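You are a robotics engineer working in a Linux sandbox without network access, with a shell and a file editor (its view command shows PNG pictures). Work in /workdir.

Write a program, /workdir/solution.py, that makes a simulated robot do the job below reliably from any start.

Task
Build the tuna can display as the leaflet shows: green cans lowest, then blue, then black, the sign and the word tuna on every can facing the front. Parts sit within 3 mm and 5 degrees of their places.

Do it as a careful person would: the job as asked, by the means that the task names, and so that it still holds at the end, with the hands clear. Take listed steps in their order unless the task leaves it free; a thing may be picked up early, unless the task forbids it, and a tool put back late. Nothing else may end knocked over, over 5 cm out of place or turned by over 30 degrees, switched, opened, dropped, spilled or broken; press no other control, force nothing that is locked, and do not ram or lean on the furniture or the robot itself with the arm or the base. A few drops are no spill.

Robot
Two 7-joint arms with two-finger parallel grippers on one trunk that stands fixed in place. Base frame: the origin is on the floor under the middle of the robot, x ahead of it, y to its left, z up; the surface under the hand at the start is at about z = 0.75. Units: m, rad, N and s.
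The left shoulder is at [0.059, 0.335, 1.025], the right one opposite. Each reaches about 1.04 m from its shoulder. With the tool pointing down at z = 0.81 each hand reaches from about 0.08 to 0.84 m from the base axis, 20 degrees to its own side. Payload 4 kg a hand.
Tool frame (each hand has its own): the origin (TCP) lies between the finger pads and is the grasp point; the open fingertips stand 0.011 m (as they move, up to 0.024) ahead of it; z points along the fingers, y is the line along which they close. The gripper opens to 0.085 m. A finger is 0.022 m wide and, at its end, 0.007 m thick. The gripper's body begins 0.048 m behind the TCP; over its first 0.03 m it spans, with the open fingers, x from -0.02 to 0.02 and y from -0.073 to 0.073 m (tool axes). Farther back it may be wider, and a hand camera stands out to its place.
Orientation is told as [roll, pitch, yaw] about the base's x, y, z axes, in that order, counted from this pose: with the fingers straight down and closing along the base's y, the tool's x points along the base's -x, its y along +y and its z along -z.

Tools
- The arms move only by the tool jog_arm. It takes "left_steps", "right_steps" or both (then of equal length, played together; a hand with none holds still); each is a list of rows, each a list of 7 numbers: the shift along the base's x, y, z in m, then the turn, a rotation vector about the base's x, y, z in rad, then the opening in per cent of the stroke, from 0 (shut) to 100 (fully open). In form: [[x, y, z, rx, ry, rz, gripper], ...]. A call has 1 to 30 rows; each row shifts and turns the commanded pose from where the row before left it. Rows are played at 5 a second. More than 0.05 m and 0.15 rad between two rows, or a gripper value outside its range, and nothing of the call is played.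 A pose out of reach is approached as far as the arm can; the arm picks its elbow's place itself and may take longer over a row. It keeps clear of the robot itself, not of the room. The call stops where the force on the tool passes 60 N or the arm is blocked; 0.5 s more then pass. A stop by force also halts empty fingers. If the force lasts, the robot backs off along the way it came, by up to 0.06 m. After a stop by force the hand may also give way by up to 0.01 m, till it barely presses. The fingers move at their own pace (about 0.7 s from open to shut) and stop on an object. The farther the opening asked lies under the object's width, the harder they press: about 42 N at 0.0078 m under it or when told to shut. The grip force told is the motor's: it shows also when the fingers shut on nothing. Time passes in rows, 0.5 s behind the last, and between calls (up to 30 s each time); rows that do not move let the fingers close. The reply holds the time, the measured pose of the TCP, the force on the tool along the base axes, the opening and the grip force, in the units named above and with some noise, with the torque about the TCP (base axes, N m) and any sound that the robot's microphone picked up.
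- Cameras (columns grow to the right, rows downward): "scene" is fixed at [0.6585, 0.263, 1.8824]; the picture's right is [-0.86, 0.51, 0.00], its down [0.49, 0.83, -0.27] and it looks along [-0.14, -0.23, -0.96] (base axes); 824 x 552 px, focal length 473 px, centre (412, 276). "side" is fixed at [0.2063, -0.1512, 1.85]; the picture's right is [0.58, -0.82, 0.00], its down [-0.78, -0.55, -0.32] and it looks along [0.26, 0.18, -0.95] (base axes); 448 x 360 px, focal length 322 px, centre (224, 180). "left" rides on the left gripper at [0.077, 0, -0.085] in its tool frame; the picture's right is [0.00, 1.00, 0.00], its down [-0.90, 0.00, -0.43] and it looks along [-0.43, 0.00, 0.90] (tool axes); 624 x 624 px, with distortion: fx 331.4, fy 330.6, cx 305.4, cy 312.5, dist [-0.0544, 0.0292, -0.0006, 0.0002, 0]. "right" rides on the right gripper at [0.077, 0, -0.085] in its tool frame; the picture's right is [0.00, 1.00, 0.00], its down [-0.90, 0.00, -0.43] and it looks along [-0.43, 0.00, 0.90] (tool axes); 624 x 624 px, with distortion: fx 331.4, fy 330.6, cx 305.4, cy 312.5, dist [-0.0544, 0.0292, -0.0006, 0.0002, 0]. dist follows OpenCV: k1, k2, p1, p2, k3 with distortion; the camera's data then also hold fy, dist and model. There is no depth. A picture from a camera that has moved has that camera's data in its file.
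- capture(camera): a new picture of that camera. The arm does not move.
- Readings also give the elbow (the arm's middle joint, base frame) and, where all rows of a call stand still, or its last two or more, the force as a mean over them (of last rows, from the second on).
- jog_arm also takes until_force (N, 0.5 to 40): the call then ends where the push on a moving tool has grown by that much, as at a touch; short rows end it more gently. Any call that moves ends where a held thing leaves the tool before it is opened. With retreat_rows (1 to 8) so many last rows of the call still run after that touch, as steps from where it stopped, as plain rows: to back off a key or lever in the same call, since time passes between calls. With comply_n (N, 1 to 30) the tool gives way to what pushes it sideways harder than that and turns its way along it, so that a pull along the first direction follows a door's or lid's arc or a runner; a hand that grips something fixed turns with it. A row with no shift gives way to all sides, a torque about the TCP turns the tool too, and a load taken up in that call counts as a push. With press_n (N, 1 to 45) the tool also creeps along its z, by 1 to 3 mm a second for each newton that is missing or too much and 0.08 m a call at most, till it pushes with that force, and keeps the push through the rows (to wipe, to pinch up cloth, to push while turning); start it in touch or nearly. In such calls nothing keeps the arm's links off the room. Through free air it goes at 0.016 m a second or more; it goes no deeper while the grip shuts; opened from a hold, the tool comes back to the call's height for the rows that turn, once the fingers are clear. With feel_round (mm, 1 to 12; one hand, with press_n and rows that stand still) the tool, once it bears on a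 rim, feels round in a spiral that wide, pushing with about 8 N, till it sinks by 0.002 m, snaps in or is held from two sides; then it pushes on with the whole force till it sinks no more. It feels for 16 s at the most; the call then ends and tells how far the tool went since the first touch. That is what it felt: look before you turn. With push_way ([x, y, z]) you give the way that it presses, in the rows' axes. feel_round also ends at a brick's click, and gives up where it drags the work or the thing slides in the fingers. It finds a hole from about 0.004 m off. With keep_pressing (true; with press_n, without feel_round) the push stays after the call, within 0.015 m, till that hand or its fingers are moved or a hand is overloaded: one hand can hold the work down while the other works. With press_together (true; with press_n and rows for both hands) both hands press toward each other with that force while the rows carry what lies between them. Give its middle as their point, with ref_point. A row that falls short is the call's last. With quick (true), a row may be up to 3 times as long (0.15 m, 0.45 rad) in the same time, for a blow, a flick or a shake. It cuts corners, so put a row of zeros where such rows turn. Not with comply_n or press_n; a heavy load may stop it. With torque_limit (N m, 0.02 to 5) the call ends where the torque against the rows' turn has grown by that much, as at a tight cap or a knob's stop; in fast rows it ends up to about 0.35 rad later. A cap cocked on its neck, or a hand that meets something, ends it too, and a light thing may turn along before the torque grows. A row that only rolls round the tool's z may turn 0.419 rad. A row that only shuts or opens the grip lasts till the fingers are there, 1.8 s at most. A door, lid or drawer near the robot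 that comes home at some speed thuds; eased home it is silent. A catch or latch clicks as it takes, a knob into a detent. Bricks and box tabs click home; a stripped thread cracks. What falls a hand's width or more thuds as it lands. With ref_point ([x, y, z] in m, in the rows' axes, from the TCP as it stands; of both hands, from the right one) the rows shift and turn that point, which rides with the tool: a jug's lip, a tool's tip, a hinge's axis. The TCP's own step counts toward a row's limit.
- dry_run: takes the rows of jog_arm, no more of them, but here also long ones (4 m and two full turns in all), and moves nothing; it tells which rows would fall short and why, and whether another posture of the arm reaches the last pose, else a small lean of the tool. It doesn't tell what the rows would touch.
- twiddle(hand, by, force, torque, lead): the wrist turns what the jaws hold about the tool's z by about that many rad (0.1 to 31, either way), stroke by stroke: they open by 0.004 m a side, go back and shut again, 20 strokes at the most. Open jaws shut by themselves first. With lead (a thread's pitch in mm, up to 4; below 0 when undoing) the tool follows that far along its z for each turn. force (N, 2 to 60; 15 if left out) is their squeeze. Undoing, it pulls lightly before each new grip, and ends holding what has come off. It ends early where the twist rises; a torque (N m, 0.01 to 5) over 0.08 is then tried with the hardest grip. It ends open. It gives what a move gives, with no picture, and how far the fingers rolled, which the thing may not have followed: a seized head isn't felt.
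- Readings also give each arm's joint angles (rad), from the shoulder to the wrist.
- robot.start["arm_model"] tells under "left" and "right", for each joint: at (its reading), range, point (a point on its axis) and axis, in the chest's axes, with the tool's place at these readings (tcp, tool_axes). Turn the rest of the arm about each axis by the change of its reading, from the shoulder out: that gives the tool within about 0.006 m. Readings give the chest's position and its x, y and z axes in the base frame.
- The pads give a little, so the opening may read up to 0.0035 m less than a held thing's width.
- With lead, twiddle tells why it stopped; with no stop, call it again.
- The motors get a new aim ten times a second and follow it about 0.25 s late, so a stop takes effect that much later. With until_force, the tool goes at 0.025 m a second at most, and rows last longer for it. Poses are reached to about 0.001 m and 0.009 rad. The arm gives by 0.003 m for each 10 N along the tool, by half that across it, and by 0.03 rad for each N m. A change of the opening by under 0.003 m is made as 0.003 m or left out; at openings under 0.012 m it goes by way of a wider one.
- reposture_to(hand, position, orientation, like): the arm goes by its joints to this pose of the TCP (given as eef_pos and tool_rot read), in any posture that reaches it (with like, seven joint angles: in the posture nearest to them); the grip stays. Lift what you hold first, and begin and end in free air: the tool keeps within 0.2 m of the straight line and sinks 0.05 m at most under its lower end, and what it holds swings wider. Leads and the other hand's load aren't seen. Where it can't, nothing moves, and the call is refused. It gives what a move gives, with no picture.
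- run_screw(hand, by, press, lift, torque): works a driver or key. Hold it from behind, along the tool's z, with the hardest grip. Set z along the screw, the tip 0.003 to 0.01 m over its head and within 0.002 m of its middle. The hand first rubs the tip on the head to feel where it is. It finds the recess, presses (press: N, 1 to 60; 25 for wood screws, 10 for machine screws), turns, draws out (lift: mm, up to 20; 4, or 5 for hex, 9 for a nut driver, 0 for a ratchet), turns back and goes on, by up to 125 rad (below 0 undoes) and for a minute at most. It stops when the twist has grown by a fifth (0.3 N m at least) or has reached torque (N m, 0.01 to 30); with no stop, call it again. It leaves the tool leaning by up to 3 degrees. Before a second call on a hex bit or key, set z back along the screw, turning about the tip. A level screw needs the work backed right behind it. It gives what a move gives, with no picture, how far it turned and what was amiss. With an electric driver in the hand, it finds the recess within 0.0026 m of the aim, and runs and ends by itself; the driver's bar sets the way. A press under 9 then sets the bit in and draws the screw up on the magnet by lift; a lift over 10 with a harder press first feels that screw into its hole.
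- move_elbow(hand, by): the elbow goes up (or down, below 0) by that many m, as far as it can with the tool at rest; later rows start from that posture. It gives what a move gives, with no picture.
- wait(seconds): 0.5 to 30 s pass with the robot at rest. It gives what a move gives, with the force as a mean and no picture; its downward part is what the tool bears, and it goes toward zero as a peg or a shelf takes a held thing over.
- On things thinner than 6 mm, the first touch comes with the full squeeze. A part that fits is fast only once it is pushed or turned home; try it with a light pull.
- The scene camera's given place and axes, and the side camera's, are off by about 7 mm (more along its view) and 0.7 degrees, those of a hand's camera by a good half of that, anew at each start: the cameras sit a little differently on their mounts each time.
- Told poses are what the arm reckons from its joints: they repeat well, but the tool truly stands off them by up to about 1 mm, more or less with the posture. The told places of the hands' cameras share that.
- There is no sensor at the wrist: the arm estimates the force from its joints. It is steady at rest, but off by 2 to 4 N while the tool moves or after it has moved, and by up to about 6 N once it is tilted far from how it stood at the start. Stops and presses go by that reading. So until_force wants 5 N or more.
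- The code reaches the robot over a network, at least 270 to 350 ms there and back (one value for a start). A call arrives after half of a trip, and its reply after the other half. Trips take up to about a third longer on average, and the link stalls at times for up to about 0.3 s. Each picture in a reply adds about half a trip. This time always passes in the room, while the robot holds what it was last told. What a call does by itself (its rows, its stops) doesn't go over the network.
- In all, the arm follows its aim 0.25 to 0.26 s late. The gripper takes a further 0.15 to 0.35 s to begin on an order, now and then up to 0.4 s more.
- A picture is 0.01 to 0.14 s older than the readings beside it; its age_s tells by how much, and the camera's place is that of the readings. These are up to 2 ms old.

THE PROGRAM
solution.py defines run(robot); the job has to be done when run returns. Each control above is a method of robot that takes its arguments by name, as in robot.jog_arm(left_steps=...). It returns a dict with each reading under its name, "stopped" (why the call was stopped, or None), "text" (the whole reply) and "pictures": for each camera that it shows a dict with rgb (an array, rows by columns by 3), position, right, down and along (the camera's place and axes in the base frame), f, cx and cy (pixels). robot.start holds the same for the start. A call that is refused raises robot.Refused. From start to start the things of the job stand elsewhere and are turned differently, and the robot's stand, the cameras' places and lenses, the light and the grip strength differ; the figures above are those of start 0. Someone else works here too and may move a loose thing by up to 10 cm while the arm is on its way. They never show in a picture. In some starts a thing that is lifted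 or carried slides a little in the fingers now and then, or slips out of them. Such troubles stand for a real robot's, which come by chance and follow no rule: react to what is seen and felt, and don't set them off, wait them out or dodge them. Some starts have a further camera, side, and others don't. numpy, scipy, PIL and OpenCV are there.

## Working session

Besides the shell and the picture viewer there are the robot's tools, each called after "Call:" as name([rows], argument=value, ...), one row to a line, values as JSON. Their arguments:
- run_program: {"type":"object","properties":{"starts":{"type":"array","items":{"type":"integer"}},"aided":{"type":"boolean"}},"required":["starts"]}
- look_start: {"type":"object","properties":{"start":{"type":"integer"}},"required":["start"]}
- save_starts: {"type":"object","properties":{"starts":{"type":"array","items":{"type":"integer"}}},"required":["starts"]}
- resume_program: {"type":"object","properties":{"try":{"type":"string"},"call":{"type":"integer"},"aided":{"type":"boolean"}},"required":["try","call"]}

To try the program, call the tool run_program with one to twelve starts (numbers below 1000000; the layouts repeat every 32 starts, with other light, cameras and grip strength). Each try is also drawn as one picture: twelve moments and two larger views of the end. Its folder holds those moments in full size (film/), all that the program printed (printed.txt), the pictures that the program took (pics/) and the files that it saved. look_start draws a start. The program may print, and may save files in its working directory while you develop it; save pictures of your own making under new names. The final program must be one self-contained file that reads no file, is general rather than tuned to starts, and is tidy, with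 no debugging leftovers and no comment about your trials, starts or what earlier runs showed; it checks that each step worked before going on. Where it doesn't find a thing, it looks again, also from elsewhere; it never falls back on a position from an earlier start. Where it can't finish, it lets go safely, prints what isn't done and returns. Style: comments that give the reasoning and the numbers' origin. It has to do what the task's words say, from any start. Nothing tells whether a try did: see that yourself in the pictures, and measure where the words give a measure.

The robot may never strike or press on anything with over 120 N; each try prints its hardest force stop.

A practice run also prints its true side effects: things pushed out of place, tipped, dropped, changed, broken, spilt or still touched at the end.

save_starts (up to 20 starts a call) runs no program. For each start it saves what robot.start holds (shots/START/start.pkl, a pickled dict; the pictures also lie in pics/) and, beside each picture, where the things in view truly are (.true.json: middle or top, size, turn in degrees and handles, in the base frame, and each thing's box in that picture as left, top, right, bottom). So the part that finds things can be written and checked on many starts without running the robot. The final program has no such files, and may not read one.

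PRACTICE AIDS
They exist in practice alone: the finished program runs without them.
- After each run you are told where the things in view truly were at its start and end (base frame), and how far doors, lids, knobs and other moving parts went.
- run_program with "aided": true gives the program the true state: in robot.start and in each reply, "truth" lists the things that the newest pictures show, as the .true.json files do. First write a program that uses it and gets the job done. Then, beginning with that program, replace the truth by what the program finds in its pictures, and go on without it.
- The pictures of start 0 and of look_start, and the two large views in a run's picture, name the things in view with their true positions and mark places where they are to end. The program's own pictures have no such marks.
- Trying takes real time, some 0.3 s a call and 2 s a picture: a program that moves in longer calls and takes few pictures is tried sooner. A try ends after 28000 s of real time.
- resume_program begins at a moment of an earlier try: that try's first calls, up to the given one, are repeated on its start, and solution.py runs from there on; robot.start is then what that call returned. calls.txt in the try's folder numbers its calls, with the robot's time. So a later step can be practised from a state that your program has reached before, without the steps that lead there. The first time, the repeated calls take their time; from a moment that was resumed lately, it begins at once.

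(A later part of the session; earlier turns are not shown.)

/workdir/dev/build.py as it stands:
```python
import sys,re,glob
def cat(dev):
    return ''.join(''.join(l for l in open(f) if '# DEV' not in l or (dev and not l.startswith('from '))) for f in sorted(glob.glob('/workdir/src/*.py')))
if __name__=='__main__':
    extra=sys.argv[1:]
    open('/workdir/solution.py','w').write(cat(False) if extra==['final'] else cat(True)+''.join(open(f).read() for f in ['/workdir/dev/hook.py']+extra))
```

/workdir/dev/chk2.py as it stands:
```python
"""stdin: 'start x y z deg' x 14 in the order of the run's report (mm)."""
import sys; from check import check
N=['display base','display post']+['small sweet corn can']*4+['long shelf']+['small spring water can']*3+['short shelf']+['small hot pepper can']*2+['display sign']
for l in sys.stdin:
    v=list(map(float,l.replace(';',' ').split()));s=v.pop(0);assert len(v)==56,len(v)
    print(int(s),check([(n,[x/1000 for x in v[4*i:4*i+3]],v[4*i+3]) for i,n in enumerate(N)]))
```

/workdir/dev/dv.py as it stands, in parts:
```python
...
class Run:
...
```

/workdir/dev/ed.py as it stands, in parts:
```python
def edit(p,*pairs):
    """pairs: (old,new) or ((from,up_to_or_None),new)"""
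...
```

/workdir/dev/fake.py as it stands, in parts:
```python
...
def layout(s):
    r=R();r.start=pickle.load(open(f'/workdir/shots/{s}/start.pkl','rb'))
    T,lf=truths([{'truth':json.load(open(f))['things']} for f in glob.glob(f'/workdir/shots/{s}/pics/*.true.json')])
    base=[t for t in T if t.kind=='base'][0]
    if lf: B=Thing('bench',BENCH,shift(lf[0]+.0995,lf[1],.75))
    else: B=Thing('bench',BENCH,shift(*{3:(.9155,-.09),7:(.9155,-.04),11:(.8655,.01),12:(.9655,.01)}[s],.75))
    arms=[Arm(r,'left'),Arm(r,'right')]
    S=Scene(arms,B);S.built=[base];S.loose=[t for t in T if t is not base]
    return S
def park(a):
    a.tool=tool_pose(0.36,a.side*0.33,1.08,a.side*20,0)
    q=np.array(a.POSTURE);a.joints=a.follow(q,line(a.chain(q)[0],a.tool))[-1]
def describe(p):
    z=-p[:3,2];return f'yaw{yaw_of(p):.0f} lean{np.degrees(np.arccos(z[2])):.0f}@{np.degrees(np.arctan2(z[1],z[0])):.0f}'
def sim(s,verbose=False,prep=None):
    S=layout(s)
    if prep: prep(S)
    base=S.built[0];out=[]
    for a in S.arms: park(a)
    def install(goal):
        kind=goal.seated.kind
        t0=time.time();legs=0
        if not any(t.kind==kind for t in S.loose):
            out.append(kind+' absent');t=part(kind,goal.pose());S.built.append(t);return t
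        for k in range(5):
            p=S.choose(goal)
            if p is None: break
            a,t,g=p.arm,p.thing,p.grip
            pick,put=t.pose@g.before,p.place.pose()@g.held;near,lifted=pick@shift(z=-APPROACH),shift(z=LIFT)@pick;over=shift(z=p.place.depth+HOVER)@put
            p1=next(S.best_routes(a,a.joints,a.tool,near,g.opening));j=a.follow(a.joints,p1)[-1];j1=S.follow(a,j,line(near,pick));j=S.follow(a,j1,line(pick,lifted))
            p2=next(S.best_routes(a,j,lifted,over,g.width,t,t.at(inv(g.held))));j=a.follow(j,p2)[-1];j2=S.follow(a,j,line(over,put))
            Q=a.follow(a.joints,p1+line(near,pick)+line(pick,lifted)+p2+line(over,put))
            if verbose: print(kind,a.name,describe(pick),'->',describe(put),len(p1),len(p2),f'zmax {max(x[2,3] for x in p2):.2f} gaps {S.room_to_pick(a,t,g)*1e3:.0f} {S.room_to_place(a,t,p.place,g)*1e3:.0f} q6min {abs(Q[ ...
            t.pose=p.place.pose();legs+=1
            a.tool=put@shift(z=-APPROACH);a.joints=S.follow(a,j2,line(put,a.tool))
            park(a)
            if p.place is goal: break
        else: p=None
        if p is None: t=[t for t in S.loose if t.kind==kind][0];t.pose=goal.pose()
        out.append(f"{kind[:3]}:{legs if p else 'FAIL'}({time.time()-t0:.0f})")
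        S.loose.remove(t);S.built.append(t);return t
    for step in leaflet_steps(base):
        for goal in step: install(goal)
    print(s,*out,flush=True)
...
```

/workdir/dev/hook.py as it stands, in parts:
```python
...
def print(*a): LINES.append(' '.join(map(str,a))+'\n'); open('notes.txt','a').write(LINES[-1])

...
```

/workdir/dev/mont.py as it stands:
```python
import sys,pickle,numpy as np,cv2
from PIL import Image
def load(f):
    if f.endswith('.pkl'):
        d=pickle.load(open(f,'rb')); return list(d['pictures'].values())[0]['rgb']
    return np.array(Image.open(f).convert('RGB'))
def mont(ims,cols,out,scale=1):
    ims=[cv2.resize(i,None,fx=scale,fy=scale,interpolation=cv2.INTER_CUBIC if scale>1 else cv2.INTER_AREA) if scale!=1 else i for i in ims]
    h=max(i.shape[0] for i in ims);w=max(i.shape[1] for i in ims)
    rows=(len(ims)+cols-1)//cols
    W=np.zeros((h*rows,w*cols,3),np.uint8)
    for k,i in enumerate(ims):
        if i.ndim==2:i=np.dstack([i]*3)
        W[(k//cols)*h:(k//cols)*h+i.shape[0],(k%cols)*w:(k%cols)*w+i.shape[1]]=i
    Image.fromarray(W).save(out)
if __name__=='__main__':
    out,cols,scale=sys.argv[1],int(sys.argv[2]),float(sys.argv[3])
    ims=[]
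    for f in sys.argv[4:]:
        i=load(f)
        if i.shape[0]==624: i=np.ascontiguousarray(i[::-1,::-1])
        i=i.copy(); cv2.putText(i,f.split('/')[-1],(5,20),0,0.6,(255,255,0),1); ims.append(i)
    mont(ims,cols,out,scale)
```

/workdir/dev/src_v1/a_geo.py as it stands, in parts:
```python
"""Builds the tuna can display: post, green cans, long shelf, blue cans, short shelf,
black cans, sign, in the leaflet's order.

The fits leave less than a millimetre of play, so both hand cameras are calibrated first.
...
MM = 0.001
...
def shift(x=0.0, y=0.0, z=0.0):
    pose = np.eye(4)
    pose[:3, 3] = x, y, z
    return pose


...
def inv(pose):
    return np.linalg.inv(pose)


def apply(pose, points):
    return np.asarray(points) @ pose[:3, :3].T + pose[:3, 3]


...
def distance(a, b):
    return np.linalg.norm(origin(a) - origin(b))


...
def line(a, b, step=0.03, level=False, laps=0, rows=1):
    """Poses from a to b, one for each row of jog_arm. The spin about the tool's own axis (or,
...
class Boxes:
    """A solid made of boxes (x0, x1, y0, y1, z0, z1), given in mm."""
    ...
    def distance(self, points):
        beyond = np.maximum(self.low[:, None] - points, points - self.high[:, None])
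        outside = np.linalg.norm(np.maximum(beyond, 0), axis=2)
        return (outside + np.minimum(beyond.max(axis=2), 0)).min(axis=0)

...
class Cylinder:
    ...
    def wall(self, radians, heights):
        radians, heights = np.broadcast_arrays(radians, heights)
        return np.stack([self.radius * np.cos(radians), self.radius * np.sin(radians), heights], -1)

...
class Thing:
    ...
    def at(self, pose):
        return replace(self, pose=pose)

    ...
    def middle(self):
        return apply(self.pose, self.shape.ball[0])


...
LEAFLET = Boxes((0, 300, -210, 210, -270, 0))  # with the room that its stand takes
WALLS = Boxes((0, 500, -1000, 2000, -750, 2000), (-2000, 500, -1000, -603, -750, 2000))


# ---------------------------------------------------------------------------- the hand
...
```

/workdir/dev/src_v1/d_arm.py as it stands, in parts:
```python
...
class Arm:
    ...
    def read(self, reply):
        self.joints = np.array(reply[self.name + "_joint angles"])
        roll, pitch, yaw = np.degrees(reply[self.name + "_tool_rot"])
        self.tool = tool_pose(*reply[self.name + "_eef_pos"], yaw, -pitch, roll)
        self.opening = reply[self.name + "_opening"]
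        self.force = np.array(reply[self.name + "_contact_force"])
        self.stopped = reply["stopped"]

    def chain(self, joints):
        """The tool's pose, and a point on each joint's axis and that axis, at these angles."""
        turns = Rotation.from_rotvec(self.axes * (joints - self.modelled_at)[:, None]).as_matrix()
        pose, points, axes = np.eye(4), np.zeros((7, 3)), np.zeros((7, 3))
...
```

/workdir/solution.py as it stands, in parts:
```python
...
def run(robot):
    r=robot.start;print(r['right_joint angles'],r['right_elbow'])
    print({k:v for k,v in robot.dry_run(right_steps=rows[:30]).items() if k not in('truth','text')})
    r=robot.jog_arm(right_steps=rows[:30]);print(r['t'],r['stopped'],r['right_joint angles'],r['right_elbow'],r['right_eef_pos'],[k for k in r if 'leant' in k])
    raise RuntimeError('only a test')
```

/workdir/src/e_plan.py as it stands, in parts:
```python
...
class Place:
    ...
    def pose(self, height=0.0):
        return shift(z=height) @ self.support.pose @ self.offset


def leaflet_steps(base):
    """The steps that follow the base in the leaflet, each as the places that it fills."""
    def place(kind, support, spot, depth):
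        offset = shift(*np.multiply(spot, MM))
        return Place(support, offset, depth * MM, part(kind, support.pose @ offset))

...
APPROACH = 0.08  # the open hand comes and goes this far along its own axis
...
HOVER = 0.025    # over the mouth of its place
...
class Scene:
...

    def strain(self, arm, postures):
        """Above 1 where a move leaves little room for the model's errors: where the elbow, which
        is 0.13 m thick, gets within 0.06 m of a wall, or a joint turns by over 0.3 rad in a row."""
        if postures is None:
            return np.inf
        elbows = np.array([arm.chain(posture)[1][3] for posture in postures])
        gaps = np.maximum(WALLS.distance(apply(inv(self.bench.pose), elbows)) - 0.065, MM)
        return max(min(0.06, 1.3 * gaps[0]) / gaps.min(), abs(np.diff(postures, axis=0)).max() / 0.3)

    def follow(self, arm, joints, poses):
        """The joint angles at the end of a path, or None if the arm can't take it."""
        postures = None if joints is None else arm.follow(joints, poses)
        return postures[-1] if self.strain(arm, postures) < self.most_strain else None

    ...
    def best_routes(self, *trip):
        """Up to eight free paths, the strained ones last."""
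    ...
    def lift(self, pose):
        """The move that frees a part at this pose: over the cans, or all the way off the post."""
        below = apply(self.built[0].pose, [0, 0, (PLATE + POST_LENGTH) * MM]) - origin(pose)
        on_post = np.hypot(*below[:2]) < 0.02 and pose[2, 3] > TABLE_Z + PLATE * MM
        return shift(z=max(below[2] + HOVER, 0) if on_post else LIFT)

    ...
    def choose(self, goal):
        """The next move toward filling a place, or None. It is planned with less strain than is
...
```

Call:
save_starts(starts=[16,17,18,19,20,21,22,23,24,25,26,27,28,29,30,31])

```text
shots/16: start.pkl, pics/000_scene.true.json, pics/000_right.true.json, pics/000_left.true.json, pics/000_side.true.json
shots/17: start.pkl, pics/000_scene.true.json, pics/000_right.true.json, pics/000_left.true.json, pics/000_side.true.json
shots/18: start.pkl, pics/000_scene.true.json, pics/000_right.true.json, pics/000_left.true.json, pics/000_side.true.json
shots/19: start.pkl, pics/000_scene.true.json, pics/000_right.true.json, pics/000_left.true.json, pics/000_side.true.json
shots/20: start.pkl, pics/000_scene.true.json, pics/000_right.true.json, pics/000_left.true.json, pics/000_side.true.json
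shots/21: start.pkl, pics/000_scene.true.json, pics/000_right.true.json, pics/000_left.true.json, pics/000_side.true.json
shots/22: start.pkl, pics/000_scene.true.json, pics/000_right.true.json, pics/000_left.true.json, pics/000_side.true.json
shots/23: start.pkl, pics/000_scene.true.json, pics/000_right.true.json, pics/000_left.true.json, pics/000_side.true.json
shots/24: start.pkl, pics/000_scene.true.json, pics/000_right.true.json, pics/000_left.true.json, pics/000_side.true.json
shots/25: start.pkl, pics/000_scene.true.json, pics/000_right.true.json, pics/000_left.true.json, pics/000_side.true.json
shots/26: start.pkl, pics/000_scene.true.json, pics/000_right.true.json, pics/000_left.true.json, pics/000_side.true.json
shots/27: start.pkl, pics/000_scene.true.json, pics/000_right.true.json, pics/000_left.true.json, pics/000_side.true.json
shots/28: start.pkl, pics/000_scene.true.json, pics/000_right.true.json, pics/000_left.true.json, pics/000_side.true.json
shots/29: start.pkl, pics/000_scene.true.json, pics/000_right.true.json, pics/000_left.true.json, pics/000_side.true.json
shots/30: start.pkl, pics/000_scene.true.json, pics/000_right.true.json, pics/000_left.true.json, pics/000_side.true.json
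shots/31: start.pkl, pics/000_scene.true.json, pics/000_right.true.json, pics/000_left.true.json, pics/000_side.true.json
```

```bash
cd /workdir/dev && python3 - <<'E'
import json,numpy as np,cv2
from PIL import Image
from mont import mont
ims=[]
for d in ('024_start20','028_start59','024_start16','024_start17','024_start18','024_start19'):
    f=f'/workdir/runs/{d}/pics/000_scene';c=json.load(open(f+'.json'));im=np.array(Image.open(f+'.png').convert('RGB'))
    def pr(p):
        v=np.array(p)-c['position'];z=v@c['along'];return int(c['cx']+c['f']*(v@c['right'])/z),int(c['cy']+c['f']*(v@c['down'])/z)
    for x,col in ((0,(255,0,0)),(-.06,(0,255,0)),(-.12,(255,255,0))):
        for z in np.arange(.75,1.45,.05): cv2.circle(im,pr([x,0,z]),2,col,-1)
    ims.append(cv2.resize(im,(700,470)))
mont(ims,3,'m.png',0.9)
E
```

```text
(no output)
```

View /workdir/dev/m.png

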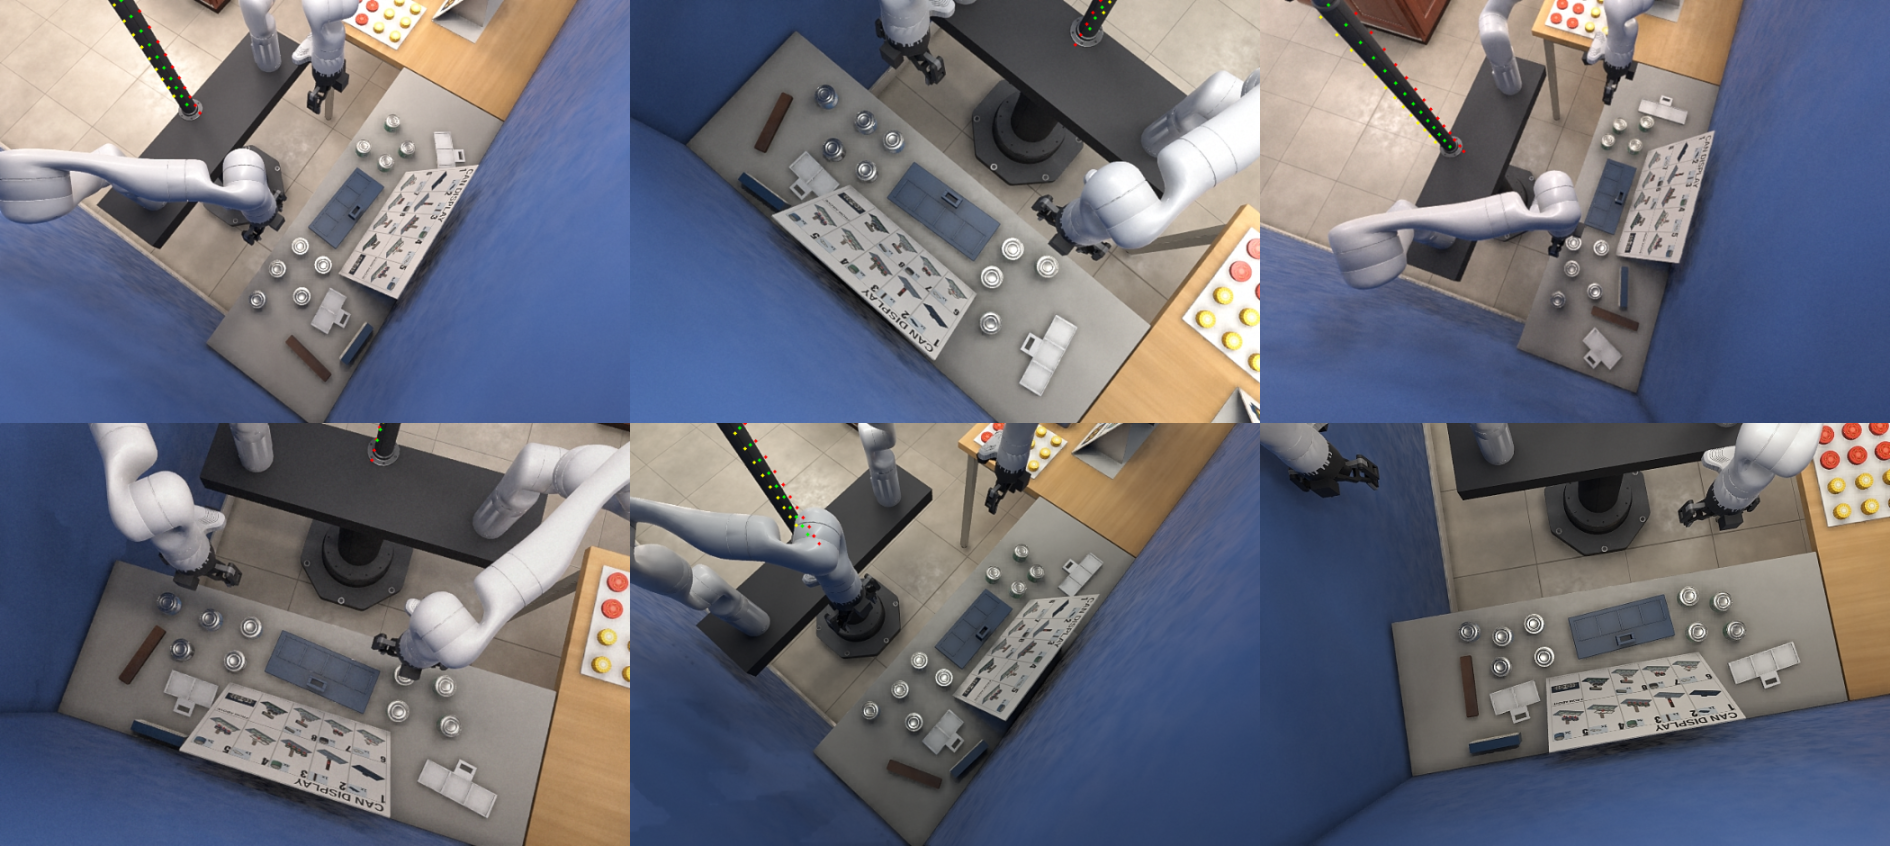

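```bash
cd /workdir/dev && python3 - <<'E'
from ed import edit
edit('src/a_geo.py',
('''WALLS = Boxes((0, 500, -1000, 2000, -750, 2000), (-2000, 500, -1000, -603, -750, 2000))
''','''WALLS = Boxes((0, 500, -1000, 2000, -750, 2000), (-2000, 500, -1000, -603, -750, 2000))
MAST = Boxes((-85, -35, -25, 25, 750, 2000))  # on the robot's trunk; base frame, from the scene camera
'''))
edit('src/e_plan.py',
(('''    def strain(self''','''    def follow(self'''),
'''    def strain(self, arm, postures):
        """Above 1 where a move leaves little room for the model's errors: where a joint turns by
        over 0.3 rad in a row, or the elbow, which is 0.13 m thick, gets within 0.06 m of a wall or
        the mast. To miss its mast, the robot would swing the elbow out, heedless of the wall."""
        if postures is None:
            return np.inf
        elbows = np.array([arm.chain(posture)[1][3] for posture in postures])
        gaps = np.array([WALLS.distance(apply(inv(self.bench.pose), elbows)), MAST.distance(elbows)])
        gaps = np.maximum(gaps - 0.065, MM)
        tightness = np.minimum(0.06, 1.3 * gaps[:, 0]) / gaps.min(axis=1)
        return max(*tightness, abs(np.diff(postures, axis=0)).max() / 0.3)

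'''))
s=open('fake.py').read()
s=s.replace("{3:(.9155,-.09),","{18:(.9155,.11),19:(.9155,-.09),29:(.9155,.01),16:(.8655,.01),20:(.9155,.01),24:(.8655,.06),26:(.9655,.01),31:(.9155,.01),3:(.9155,-.09),").replace("    if lf: B=","    if lf and s not in(16,20,24,26,31): B=")
open('fake.py','w').write(s)
E
cat > tmast.py <<'E'
from fake import *
def gaps(S,a,Q):
    E=np.array([a.chain(q)[1][3] for q in Q]);return 'wall %.0f mast %.0f'%(1000*(WALLS.distance(apply(inv(S.bench.pose),E)).min()-.065),1000*(MAST.distance(E).min()-.065))
for arg in sys.argv[1:]:
    s=int(arg.rstrip('n'));S=layout(s);b=S.built[0]
    if arg[-1]=='n': b.pose=S.bench.pose@shift(-.34+.034)
    for a in S.arms: park(a)
    goal=leaflet_steps(b)[0][0];t0=time.time();out=[]
    for k in range(4):
        p=S.choose(goal)
        if not p: out.append('NONE' if any(t.kind=='post' for t in S.loose) else 'absent');break
        a,t,g=p.arm,p.thing,p.grip
        pick,put=t.pose@g.before,p.place.pose()@g.held;near,lifted=pick@shift(z=-APPROACH),S.lift(t.pose)@pick;over=shift(z=p.place.depth+HOVER)@put
        p1=next(S.best_routes(a,a.joints,a.tool,near,g.opening))+line(near,pick)+line(pick,lifted);j=a.follow(a.joints,p1)[-1]
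        p2=next(S.best_routes(a,j,lifted,over,g.width,t,t.at(inv(g.held))))
        Q=a.follow(a.joints,p1+p2+line(over,put)+line(put,put@shift(z=-APPROACH)))
        out.append(f'{t.kind} {a.name[0]} {describe(put)} {gaps(S,a,Q)}')
        t.pose=p.place.pose()
        if p.place is goal: break
    print(arg,'%.2f'%b.middle[0],' | '.join(out),'%.0fs'%(time.time()-t0),flush=True)
E
export OMP_NUM_THREADS=1; (python3 tmast.py $(seq 0 15) 27n > a.txt 2>&1 &  python3 tmast.py $(seq 16 31) > b.txt 2>&1; wait); cat a.txt b.txt
python3 - <<'E'
from replay import *
import collections
a=layout(0).arms;W=collections.defaultdict(lambda:9)
for d in glob.glob('/workdir/runs/02[13]_*'):
    for e in Run(d.split('/')[-1]).states:
        for arm,x in zip(a,e[6]):
            k=e[7][0][0] if e[7] else '-';W[k]=min(W[k],round(float(MAST.distance(arm.chain(x[2])[1][3:4])[0]-.065),3))
print(dict(W))
E
```

```text
0 0.56 post r yaw-6 lean48@174 wall 96 mast 228 3s
1 0.60 post r yaw-0 lean65@-180 wall 139 mast 257 12s
2 0.55 post r yaw7 lean56@-173 wall 52 mast 257 6s
3 0.59 post r yaw-0 lean48@-180 wall 99 mast 72 3s
4 0.60 post r yaw2 lean56@-178 wall 80 mast 92 5s
5 0.55 post r yaw9 lean65@-171 wall 131 mast 46 10s
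6 0.54 post r yaw7 lean48@-173 wall 49 mast 252 4s
7 0.61 post r yaw5 lean48@-175 wall 51 mast 257 3s
8 0.56 post r yaw14 lean48@-166 wall 80 mast 91 3s
9 0.64 post r yaw1 lean56@-179 wall 66 mast 42 6s
10 0.58 post r yaw-20 lean10@-20 wall 274 mast 257 | post r yaw1 lean48@-179 wall 218 mast 257 7s
11 0.55 post r yaw-6 lean56@174 wall 69 mast 257 4s
12 0.63 post r yaw-160 lean25@-160 wall 139 mast 257 | post r yaw-0 lean56@-180 wall 94 mast 50 9s
13 0.63 post r yaw-5 lean48@175 wall 193 mast 82 3s
14 0.55 post r yaw-3 lean40@177 wall 113 mast 76 6s
15 0.64 post r yaw1 lean40@-179 wall 70 mast 154 4s
27n 0.53 post r yaw-0 lean65@-180 wall 114 mast 106 5s
16 0.59 post r yaw-1 lean48@179 wall 54 mast 257 3s
17 0.58 post r yaw-6 lean56@174 wall 157 mast 145 3s
18 0.63 post r yaw-0 lean65@-180 wall 92 mast 214 3s
19 0.62 post r yaw4 lean56@-176 wall 136 mast 61 5s
20 0.62 post r yaw-4 lean48@176 wall 70 mast 188 3s
21 0.56 post r yaw-11 lean65@169 wall 135 mast 257 7s
22 0.62 post r yaw6 lean48@-174 wall 193 mast 86 3s
23 0.63 post r yaw-2 lean48@178 wall 36 mast 55 10s
24 0.54 post r yaw1 lean65@-179 wall 97 mast 165 5s
25 0.61 post r yaw8 lean65@-172 wall 90 mast 257 3s
26 0.66 base l yaw90 lean15@90 wall 467 mast 257 | post r yaw-0 lean56@-180 wall 140 mast 64 7s
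27 0.57 base l yaw90 lean0@-180 wall 415 mast 243 | post r yaw-0 lean65@-180 wall 114 mast 105 8s
28 0.55 post r yaw5 lean40@-175 wall 87 mast 103 4s
29 0.60 post r yaw-10 lean40@170 wall 115 mast 112 4s
30 0.59 post r yaw-1 lean48@179 wall 130 mast 69 3s
31 0.61 post r yaw-11 lean48@169 wall 68 mast 71 3s
{'-': 0.011, 'base': 0.011, 'green can': 0.155, 'sign': 0.184, 'bench': 0.253, 'post': 0.011, 'long shelf': 0.023, 'blue can': 0.195, 'short shelf': 0.057, 'black can': 0.178}
```

```bash
cd /workdir && python3 - <<'E'
s=open('solution.py').read()
s=s.replace("    raise RuntimeError","""    for f in (lambda:robot.move_elbow(hand='right',by=0.03),lambda:robot.jog_arm(right_steps=[[0,0,0,0,0,0,0]]*2),lambda:robot.jog_arm(right_steps=[[0,0,0.015,0,0,0,0]]*3)):
        r=f();print(r['t'],r['stopped'],r['right_elbow'],r['right_eef_pos'],[k for k in r if 'leant' in k or ('elbow' in k and '_' not in k)])
    for by in (0.3,0.03):
        try: r=robot.move_elbow(hand='right',by=by);print(r['stopped'],r['right_elbow'])
        except robot.Refused as e: print('refused',e)
    raise RuntimeError""")
open('solution.py','w').write(s)
E
cd dev; export OMP_NUM_THREADS=1; nohup python3 fake.py 26 27 $(seq 0 13) > sa.txt 2>&1 &
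cd /workdir/dev; OMP_NUM_THREADS=1 nohup python3 fake.py $(seq 14 25) 28 29 30 31 > sb.txt 2>&1 &
```

```text
(no output)
```

Call:
resume_program(try="028_start59", call=204)

```text
start 59: the program crashed; ended at 414 s after 7 calls; force stops 0; side effects: display post is still touched; picture: runs/031_start59/film.png
truly, at the start (base frame, m): display base middle [0.567, 0.025, 0.772], turned 94.0 degrees; display post middle [0.676, -0.459, 0.756], turned -73.0 degrees; small sweet corn can middle [0.531, 0.215, 0.769], turned -66.0 degrees; small sweet corn can middle [0.51, 0.306, 0.769], turned -113.0 degrees; small sweet corn can middle [0.616, 0.22, 0.769], turned -128.0 degrees; small sweet corn can middle [0.701, 0.287, 0.769], turned -103.0 degrees; long shelf middle [0.671, 0.426, 0.755], turned -170.0 degrees; small spring water can middle [0.515, -0.186, 0.769], turned -116.0 degrees; small spring water can middle [0.524, -0.273, 0.769], turned -79.0 degrees; small spring water can middle [0.538, -0.396, 0.769], turned -42.0 degrees; short shelf middle [0.729, -0.284, 0.755], turned -94.0 degrees; small hot pepper can middle [0.617, -0.185, 0.769], turned -56.0 degrees; small hot pepper can middle [0.629, -0.286, 0.769], turned -81.0 degrees; display sign middle [0.822, -0.341, 0.775], turned -85.0 degrees; leaflet middle [0.766, 0.01, 0.883], turned -90.0 degrees
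truly, at the end (base frame, m): display base middle [0.527, 0.009, 0.772], turned -90.0 degrees; display post middle [0.661, -0.487, 0.784], turned -72.0 degrees; small sweet corn can middle [0.531, 0.215, 0.769], turned -66.0 degrees; small sweet corn can middle [0.51, 0.306, 0.769], turned -113.0 degrees; small sweet corn can middle [0.616, 0.22, 0.769], turned -128.0 degrees; small sweet corn can middle [0.701, 0.287, 0.769], turned -103.0 degrees; long shelf middle [0.671, 0.426, 0.755], turned -170.0 degrees; small spring water can middle [0.515, -0.186, 0.769], turned -116.0 degrees; small spring water can middle [0.524, -0.273, 0.769], turned -79.0 degrees; small spring water can middle [0.538, -0.396, 0.769], turned -42.0 degrees; short shelf middle [0.729, -0.284, 0.755], turned -94.0 degrees; small hot pepper can middle [0.617, -0.185, 0.769], turned -56.0 degrees; small hot pepper can middle [0.629, -0.286, 0.769], turned -81.0 degrees; display sign middle [0.822, -0.341, 0.775], turned -85.0 degrees
[-0.195, 0.764, 0.23, 1.618, -0.838, 0.562, 1.307] [0.3462, -0.3919, 1.3268]
{'stopped': None, 'every row is in reach': '', 'pictures': {}}
403.5 stopped in row 1 (right hand): the arm was blocked (upper arm on something outside); the commanded pose is now the measured one [-0.667, 0.845, -0.607, 1.595, 0.466, 0.454, 0.26] [0.301, -0.5281, 1.3072] [0.6701, -0.4469, 0.8319] ['the right upper arm leant on something, up to 71 N']
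405.3 stopped (right hand): the arm was blocked (upper arm on something outside); the commanded pose is now the measured one [0.3011, -0.534, 1.3029] [0.6652, -0.4567, 0.824] ['the right upper arm leant on something, up to 64 N']
407.2 stopped in row 1 (right hand): the arm was blocked (upper arm on something outside); the commanded pose is now the measured one [0.3009, -0.5351, 1.3019] [0.6618, -0.4642, 0.8189] ['the right upper arm leant on something, up to 56 N']
408.9 stopped in row 2 (right hand): the arm was blocked (upper arm on something outside); the commanded pose is now the measured one [0.302, -0.5351, 1.3018] [0.6606, -0.4678, 0.8173] ['the right upper arm leant on something, up to 49 N']
None [0.3169, -0.4911, 1.3171]
None [0.3279, -0.4581, 1.323]
Traceback (most recent call last):
  File "solution.py", line 12, in run
    raise RuntimeError('only a test')
RuntimeError: only a test
```

```bash
cd /workdir/dev && grep -h EXTRA ../runs/*/notes.txt | sed -E 's/[0-9]+/N/g' | sort | uniq -c | sort -rn | cut -c1-170 | head -12; sleep 420; cat sa.txt sb.txt | sed -E 's/[a-z]{3}:1\([0-9]\) ?//g'
```

```text
   1201    EXTRA N {'every row is in reach': ''}
    940    EXTRA N {'hardest press of base, trunk or arm so far': 'N N', 'stops so far': N}
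    105    EXTRA N {'the right forearm leant on something, up to N N': ''}
     18    EXTRA N {'heard': 'thud'}
      8    EXTRA N {'stopped in row N (right hand)': "the force on the tool changed by as much as was asked; the commanded pose now lies on the row's line, as far along a
      7    EXTRA N {"left joints allow a turn about the tool's z of": [N.N, -N.N]}
      6    EXTRA N {"right joints allow a turn about the tool's z of": [N.N, -N.N]}
      3    EXTRA N {'the right upper arm leant on something, up to N N': ''}
      3    EXTRA N {'stopped in row N (left hand)': "the force on the tool changed by as much as was asked; the commanded pose now lies on the row's line, as far along as
      1    EXTRA N {'the right upper arm leant on something, up to N N': '', 'hardest press of base, trunk or arm so far': 'N N', 'stops so far': N}
      1    EXTRA N {'heard': 'thud, thud, thud, thud'}
      1    EXTRA N {'heard': 'thud, thud, thud, thud', 'hardest press of base, trunk or arm so far': 'N N', 'stops so far': N}
14 
15 lon:2(5) 
16 
17 
18 lon:2(2) 
19 
20 
21 
22 
23 pos:1(10) lon:2(5) 
24 
25 blu:2(16) sig:2(3)
28 
```

```bash
cd /workdir/dev && ps aux | grep fake.py | head -3 | cut -c1-170; ls -la sa.txt; cat sa.txt | head; which py-spy
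```

```text
agent    12241  0.0  0.0   4320  2664 ?        S    19:46   0:00 grep fake.py
-rw-r--r-- 1 agent agent 0 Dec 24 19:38 sa.txtwhich: no py-spy in (/usr/local/sbin:/usr/local/bin:/usr/sbin:/usr/bin:/sbin:/bin)
```

```bash
cd /workdir/dev && kill 12178; sed -i 's/        for goal in step: install(goal)/        for goal in step: install(goal);goal.seated.pose=goal.pose()/' fake.py; export OMP_NUM_THREADS=1
python3 - <<'E'
from ed import edit
edit('src/d_arm.py',
('''        self.stopped = reply["stopped"]
''','''        self.stopped = reply["stopped"]
        for remark in reply:
            if "leant on" in remark:  # the robot doesn't always stop for that
                print(f"Warning: {remark}.")
'''))
edit('src/a_geo.py',
('''"""Builds the tuna can display: post, green cans, long shelf, blue cans, short shelf,
black cans, sign, in the leaflet's order.
''','''"""Builds the tuna can display in the leaflet's order: base (turned to face the room, if it
doesn't), post, green cans, long shelf, blue cans, short shelf, black cans, sign.
'''))
E
(timeout 500 python3 fake.py 26 27 0 1 2 3 4 5 > sa.txt 2>&1 & (while kill -0 12179 2>/dev/null; do sleep 2; done; timeout 400 python3 fake.py 6 7 8 9 10 11 12 13 > sc.txt 2>&1); wait); cat sa.txt sc.txt <(tail -3 sb.txt) | sed -E 's/[a-z]{3}:1\([0-9]\) ?//g'
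```

```text
26 pos:2(8) 
27 pos:2(7) 
0 
1 pos:1(12) 
2 
3 
4 lon:2(4) 
5 pos:1(10) 
6 sho:2(2) 
7 
8 
9 lon:2(3) 
10 pos:2(7) lon:2(2) 
11 
12 pos:2(9) lon:2(3) sig:2(4)
13 
29 
30 lon:2(2) 
31 lon:2(6) 
```

```bash
cd /workdir && python3 dev/build.py final && python3 -c "import solution" && cp solution.py dev/final_v2.py && diff dev/final_v1.py solution.py | grep -c '^[<>]'; grep -c -i -E "DEV|truth|note\(" solution.py; ls runs | sed 's/.*start//' | sort -nu | tr '\n' ' '
```

```text
72
0
0 1 2 3 4 5 6 7 8 9 10 11 12 13 14 15 16 17 18 19 20 21 22 23 24 25 26 27 28 29 30 31 32 33 35 36 37 38 39 40 41 43 44 45 46 47 58 59 64 65 66 68 69 74 
```

Call:
run_program(starts=[122,123,101,105,108,119])

```text
start 122: the program ran to its end; ended at 1346 s after 670 calls; force stops 0; side effects: none; picture: runs/032_start122/film.png
truly, at the start (base frame, m): display base middle [0.656, 0.004, 0.772], turned 87.0 degrees; display post middle [0.798, -0.426, 0.756], turned -86.0 degrees; small sweet corn can middle [0.623, 0.204, 0.769], turned -74.0 degrees; small sweet corn can middle [0.609, 0.334, 0.769], turned -101.0 degrees; small sweet corn can middle [0.717, 0.218, 0.769], turned -128.0 degrees; small sweet corn can middle [0.739, 0.321, 0.769], turned -67.0 degrees; long shelf middle [0.742, 0.456, 0.755], turned 16.0 degrees; small spring water can middle [0.624, -0.191, 0.769], turned -113.0 degrees; small spring water can middle [0.613, -0.275, 0.769], turned -85.0 degrees; small spring water can middle [0.651, -0.396, 0.769], turned -42.0 degrees; short shelf middle [0.827, -0.287, 0.755], turned -100.0 degrees; small hot pepper can middle [0.715, -0.199, 0.769], turned -56.0 degrees; small hot pepper can middle [0.691, -0.305, 0.769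], turned -107.0 degrees; display sign middle [0.928, -0.269, 0.775], turned -99.0 degrees; leaflet middle [0.87, 0.036, 0.883], turned -90.0 degrees
truly, at the end (base frame, m): display base middle [0.655, 0.0, 0.772], turned -91.0 degrees; display post middle [0.689, 0.0, 0.846], turned 89.0 degrees; small sweet corn can middle [0.636, -0.029, 0.783], turned -91.0 degrees; small sweet corn can middle [0.639, 0.09, 0.783], turned -91.0 degrees; small sweet corn can middle [0.638, 0.03, 0.783], turned -91.0 degrees; small sweet corn can middle [0.636, -0.091, 0.783], turned -90.0 degrees; long shelf middle [0.655, 0.0, 0.807], turned -91.0 degrees; small spring water can middle [0.637, 0.0, 0.828], turned -91.0 degrees; small spring water can middle [0.636, -0.06, 0.828], turned -90.0 degrees; small spring water can middle [0.637, 0.061, 0.828], turned -91.0 degrees; short shelf middle [0.655, 0.001, 0.852], turned -91.0 degrees; small hot pepper can middle [0.637, -0.029, 0.873], turned -90.0 degrees; small hot pepper can middle [0.637, 0.031, 0.873], turned -92.0 degrees; display sign middle [0.69, 0.001, 0.933], turned -91.0 degrees
The display is built.

start 123: the program ran to its end; ended at 1519 s after 763 calls; force stops 0; side effects: none; picture: runs/032_start123/film.png
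truly, at the start (base frame, m): display base middle [0.567, 0.025, 0.772], turned 94.0 degrees; display post middle [0.675, -0.459, 0.756], turned -73.0 degrees; small sweet corn can middle [0.531, 0.215, 0.769], turned -66.0 degrees; small sweet corn can middle [0.51, 0.306, 0.769], turned -113.0 degrees; small sweet corn can middle [0.616, 0.22, 0.769], turned -128.0 degrees; small sweet corn can middle [0.701, 0.287, 0.769], turned -103.0 degrees; long shelf middle [0.671, 0.426, 0.755], turned -170.0 degrees; small spring water can middle [0.515, -0.186, 0.769], turned -116.0 degrees; small spring water can middle [0.524, -0.273, 0.769], turned -79.0 degrees; small spring water can middle [0.538, -0.396, 0.769], turned -42.0 degrees; short shelf middle [0.729, -0.284, 0.755], turned -94.0 degrees; small hot pepper can middle [0.617, -0.185, 0.769], turned -56.0 degrees; small hot pepper can middle [0.629, -0.286, 0.769], turned -81.0 degrees; display sign middle [0.822, -0.341, 0.775], turned -85.0 degrees; leaflet middle [0.766, 0.01, 0.883], turned -90.0 degrees
truly, at the end (base frame, m): display base middle [0.565, 0.02, 0.772], turned -91.0 degrees; display post middle [0.6, 0.02, 0.846], turned 90.0 degrees; small sweet corn can middle [0.547, -0.01, 0.783], turned -90.0 degrees; small sweet corn can middle [0.546, -0.069, 0.783], turned -91.0 degrees; small sweet corn can middle [0.548, 0.05, 0.783], turned -89.0 degrees; small sweet corn can middle [0.549, 0.111, 0.783], turned -89.0 degrees; long shelf middle [0.565, 0.021, 0.807], turned -90.0 degrees; small spring water can middle [0.547, 0.021, 0.828], turned -90.0 degrees; small spring water can middle [0.547, -0.04, 0.828], turned -90.0 degrees; small spring water can middle [0.547, 0.08, 0.828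], turned -89.0 degrees; short shelf middle [0.566, 0.02, 0.852], turned -90.0 degrees; small hot pepper can middle [0.547, -0.01, 0.873], turned -90.0 degrees; small hot pepper can middle [0.548, 0.05, 0.873], turned -90.0 degrees; display sign middle [0.6, 0.021, 0.933], turned -90.0 degrees
No free way for the long shelf.
The display is built.

start 101: the program ran to its end; ended at 1461 s after 719 calls; force stops 0; side effects: none; picture: runs/032_start101/film.png
truly, at the start (base frame, m): display base middle [0.55, 0.017, 0.772], turned -81.0 degrees; display post middle [0.677, -0.432, 0.756], turned -79.0 degrees; small sweet corn can middle [0.531, 0.215, 0.769], turned -66.0 degrees; small sweet corn can middle [0.539, 0.312, 0.769], turned -110.0 degrees; small sweet corn can middle [0.616, 0.22, 0.769], turned -128.0 degrees; small sweet corn can middle [0.667, 0.351, 0.769], turned -84.0 degrees; long shelf middle [0.769, 0.365, 0.755], turned -88.0 degrees; small spring water can middle [0.534, -0.171, 0.769], turned -95.0 degrees; small spring water can middle [0.516, -0.261, 0.769], turned -71.0 degrees; small spring water can middle [0.538, -0.417, 0.769], turned -31.0 degrees; short shelf middle [0.736, -0.283, 0.755], turned -91.0 degrees; small hot pepper can middle [0.619, -0.184, 0.769], turned -54.0 degrees; small hot pepper can middle [0.609, -0.277, 0.769], turned -93.0 degrees; display sign middle [0.835, -0.347, 0.775], turned -89.0 degrees; leaflet middle [0.769, 0.024, 0.883], turned -90.0 degrees
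truly, at the end (base frame, m): display base middle [0.55, 0.017, 0.772], turned -81.0 degrees; display post middle [0.584, 0.022, 0.846], turned 98.0 degrees; small sweet corn can middle [0.537, -0.015, 0.783], turned -81.0 degrees; small sweet corn can middle [0.546, -0.075, 0.783], turned -80.0 degrees; small sweet corn can middle [0.528, 0.044, 0.783], turned -82.0 degrees; small sweet corn can middle [0.52, 0.104, 0.783], turned -80.0 degrees; long shelf middle [0.55, 0.017, 0.807], turned -81.0 degrees; small spring water can middle [0.532, 0.015, 0.828], turned -81.0 degrees; small spring water can middle [0.541, -0.045, 0.828], turned -81.0 degrees; small spring water can middle [0.523, 0.074, 0.828], turned -80.0 degrees; short shelf middle [0.55, 0.016, 0.852], turned -81.0 degrees; small hot pepper can middle [0.537, -0.016, 0.873], turned -81.0 degrees; small hot pepper can middle [0.528, 0.044, 0.873], turned -80.0 degrees; display sign middle [0.584, 0.022, 0.933], turned -82.0 degrees
The left arm was stopped in row 7 (left hand): the held thing left the tool; the commanded pose is now the measured one.
The right arm was stopped in row 5 (right hand): the held thing left the tool; the commanded pose is now the measured one.
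The display is built.

start 105: the program ran to its end; ended at 2006 s after 960 calls; force stops 0; side effects: none; picture: runs/032_start105/film.png
truly, at the start (base frame, m): display base middle [0.639, 0.111, 0.772], turned -89.0 degrees; display post middle [0.779, -0.351, 0.756], turned -84.0 degrees; small sweet corn can middle [0.569, 0.302, 0.769], turned 120.0 degrees; small sweet corn can middle [0.581, 0.438, 0.769], turned -137.0 degrees; small sweet corn can middle [0.658, 0.318, 0.769], turned -128.0 degrees; small sweet corn can middle [0.714, 0.414, 0.769], turned -90.0 degrees; long shelf middle [0.754, 0.553, 0.755], turned 90.0 degrees; small spring water can middle [0.566, -0.096, 0.769], turned -134.0 degrees; small spring water can middle [0.58, -0.183, 0.769], turned -78.0 degrees; small spring water can middle [0.606, -0.314, 0.769], turned -33.0 degrees; short shelf middle [0.781, -0.2, 0.755], turned -93.0 degrees; small hot pepper can middle [0.656, -0.081, 0.769], turned -53.0 degrees; small hot pepper can middle [0.667, -0.191, 0.769], turned -91.0 degrees; display sign middle [0.865, -0.21, 0.775], turned -95.0 degrees; leaflet middle [0.816, 0.11, 0.883], turned -90.0 degrees
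truly, at the end (base frame, m): display base middle [0.639, 0.111, 0.772], turned -89.0 degrees; display post middle [0.673, 0.111, 0.846], turned 91.0 degrees; small sweet corn can middle [0.621, 0.079, 0.783], turned -88.0 degrees; small sweet corn can middle [0.619, 0.201, 0.783], turned -88.0 degrees; small sweet corn can middle [0.62, 0.141, 0.783], turned -89.0 degrees; small sweet corn can middle [0.623, 0.02, 0.783], turned -89.0 degrees; long shelf middle [0.638, 0.11, 0.807], turned -89.0 degrees; small spring water can middle [0.62, 0.11, 0.828], turned -89.0 degrees; small spring water can middle [0.621, 0.05, 0.828], turned -89.0 degrees; small spring water can middle [0.62, 0.17, 0.828], turned -93.0 degrees; short shelf middle [0.638, 0.111, 0.852], turned -89.0 degrees; small hot pepper can middle [0.621, 0.08, 0.873], turned -89.0 degrees; small hot pepper can middle [0.62, 0.141, 0.873], turned -88.0 degrees; display sign middle [0.673, 0.111, 0.933], turned -89.0 degrees
The green can isn't as it was.
The left arm was stopped in row 10 (left hand): the held thing left the tool; the commanded pose is now the measured one.
The long shelf has slid so that the hand has no room.
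There is no free way for the black can.
The display is built.

start 108: the program ran to its end; ended at 1809 s after 904 calls; force stops 0; side effects: none; picture: runs/032_start108/film.png
truly, at the start (base frame, m): display base middle [0.634, 0.019, 0.772], turned -91.0 degrees; display post middle [0.763, -0.473, 0.756], turned -75.0 degrees; small sweet corn can middle [0.624, 0.217, 0.769], turned -65.0 degrees; small sweet corn can middle [0.628, 0.342, 0.769], turned -128.0 degrees; small sweet corn can middle [0.716, 0.22, 0.769], turned -128.0 degrees; small sweet corn can middle [0.714, 0.31, 0.769], turned -94.0 degrees; long shelf middle [0.767, 0.468, 0.755], turned 179.0 degrees; small spring water can middle [0.614, -0.192, 0.769], turned -103.0 degrees; small spring water can middle [0.625, -0.288, 0.769], turned -86.0 degrees; small spring water can middle [0.647, -0.382, 0.769], turned -70.0 degrees; short shelf middle [0.834, -0.29, 0.755], turned -93.0 degrees; small hot pepper can middle [0.703, -0.205, 0.769], turned -47.0 degrees; small hot pepper can middle [0.701, -0.295, 0.769], turned -101.0 degrees; display sign middle [0.92, -0.316, 0.775], turned -87.0 degrees
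truly, at the end (base frame, m): display base middle [0.634, 0.019, 0.772], turned -91.0 degrees; display post middle [0.669, 0.019, 0.846], turned -90.0 degrees; small sweet corn can middle [0.616, -0.011, 0.783], turned -91.0 degrees; small sweet corn can middle [0.616, 0.11, 0.783], turned -89.0 degrees; small sweet corn can middle [0.616, 0.049, 0.783], turned -90.0 degrees; small sweet corn can middle [0.615, -0.071, 0.783], turned -90.0 degrees; long shelf middle [0.635, 0.02, 0.807], turned -90.0 degrees; small spring water can middle [0.617, 0.02, 0.828], turned -91.0 degrees; small spring water can middle [0.617, -0.041, 0.828], turned -90.0 degrees; small spring water can middle [0.619, 0.079, 0.828], turned -91.0 degrees; short shelf middle [0.635, 0.019, 0.852], turned -90.0 degrees; small hot pepper can middle [0.617, -0.011, 0.873], turned -90.0 degrees; small hot pepper can middle [0.618, 0.049, 0.873], turned -91.0 degrees; display sign middle [0.669, 0.019, 0.933], turned -90.0 degrees
The post isn't as it was.
The display is built.

start 119: the program ran to its end; ended at 1427 s after 681 calls; force stops 0; side effects: none; picture: runs/032_start119/film.png
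truly, at the start (base frame, m): display base middle [0.632, 0.078, 0.772], turned -92.0 degrees; display post middle [0.807, -0.396, 0.756], turned -87.0 degrees; small sweet corn can middle [0.581, 0.265, 0.769], turned -66.0 degrees; small sweet corn can middle [0.571, 0.362, 0.769], turned -83.0 degrees; small sweet corn can middle [0.666, 0.27, 0.769], turned -128.0 degrees; small sweet corn can middle [0.667, 0.377, 0.769], turned -76.0 degrees; long shelf middle [0.775, 0.438, 0.755], turned 91.0 degrees; small spring water can middle [0.566, -0.13, 0.769], turned -135.0 degrees; small spring water can middle [0.574, -0.22, 0.769], turned -79.0 degrees; small spring water can middle [0.566, -0.352, 0.769], turned -48.0 degrees; short shelf middle [0.788, -0.257, 0.755], turned -89.0 degrees; small hot pepper can middle [0.666, -0.115, 0.769], turned -54.0 degrees; small hot pepper can middle [0.663, -0.224, 0.769], turned -112.0 degrees; display sign middle [0.867, -0.252, 0.775], turned -92.0 degrees; leaflet middle [0.816, 0.06, 0.883], turned -90.0 degrees
truly, at the end (base frame, m): display base middle [0.632, 0.078, 0.772], turned -92.0 degrees; display post middle [0.666, 0.077, 0.846], turned 88.0 degrees; small sweet corn can middle [0.612, 0.048, 0.783], turned -92.0 degrees; small sweet corn can middle [0.61, -0.012, 0.783], turned -92.0 degrees; small sweet corn can middle [0.614, 0.108, 0.783], turned -91.0 degrees; small sweet corn can middle [0.616, 0.168, 0.783], turned -91.0 degrees; long shelf middle [0.632, 0.078, 0.807], turned -92.0 degrees; small spring water can middle [0.613, 0.078, 0.828], turned -93.0 degrees; small spring water can middle [0.611, 0.018, 0.828], turned -92.0 degrees; small spring water can middle [0.615, 0.138,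 0.828], turned -90.0 degrees; short shelf middle [0.631, 0.077, 0.852], turned -92.0 degrees; small hot pepper can middle [0.613, 0.048, 0.873], turned -91.0 degrees; small hot pepper can middle [0.614, 0.108, 0.873], turned -92.0 degrees; display sign middle [0.666, 0.076, 0.933], turned -91.0 degrees
The blue can isn't as it was.
The display is built.
```

```bash
cd /workdir/dev; python3 chk2.py <<'E'
122 655 0 772 -91;689 0 846 89;636 -29 783 -91;639 90 783 -91;638 30 783 -91;636 -91 783 -90;655 0 807 -91;637 0 828 -91;636 -60 828 -90;637 61 828 -91;655 1 852 -91;637 -29 873 -90;637 31 873 -92;690 1 933 -91
123 565 20 772 -91;600 20 846 90;547 -10 783 -90;546 -69 783 -91;548 50 783 -89;549 111 783 -89;565 21 807 -90;547 21 828 -90;547 -40 828 -90;547 80 828 -89;566 20 852 -90;547 -10 873 -90;548 50 873 -90;600 21 933 -90
101 550 17 772 -81;584 22 846 98;537 -15 783 -81;546 -75 783 -80;528 44 783 -82;520 104 783 -80;550 17 807 -81;532 15 828 -81;541 -45 828 -81;523 74 828 -80;550 16 852 -81;537 -16 873 -81;528 44 873 -80;584 22 933 -82
105 639 111 772 -89;673 111 846 91;621 79 783 -88;619 201 783 -88;620 141 783 -89;623 20 783 -89;638 110 807 -89;620 110 828 -89;621 50 828 -89;620 170 828 -93;638 111 852 -89;621 80 873 -89;620 141 873 -88;673 111 933 -89
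108 634 19 772 -91;669 19 846 -90;616 -11 783 -91;616 110 783 -89;616 49 783 -90;615 -71 783 -90;635 20 807 -90;617 20 828 -91;617 -41 828 -90;619 79 828 -91;635 19 852 -90;617 -11 873 -90;618 49 873 -91;669 19 933 -90
119 632 78 772 -92;666 77 846 88;612 48 783 -92;610 -12 783 -92;614 108 783 -91;616 168 783 -91;632 78 807 -92;613 78 828 -93;611 18 828 -92;615 138 828 -90;631 77 852 -92;613 48 873 -91;614 108 873 -92;666 76 933 -91
E
cmp final_v2.py ../solution.py && echo same
```

```text
122 OK  worst 1.9 mm (display sign), 1 deg (small sweet corn can)
123 OK  worst 2.1 mm (short shelf), 2 deg (small sweet corn can)
101 OK  worst 2.1 mm (small sweet corn can), 1 deg (display post)
105 OK  worst 1.8 mm (small sweet corn can), 4 deg (small spring water can)
108 OK  worst 2.3 mm (long shelf), 2 deg (small sweet corn can)
119 OK  worst 1.3 mm (small sweet corn can), 2 deg (small spring water can)
same
```

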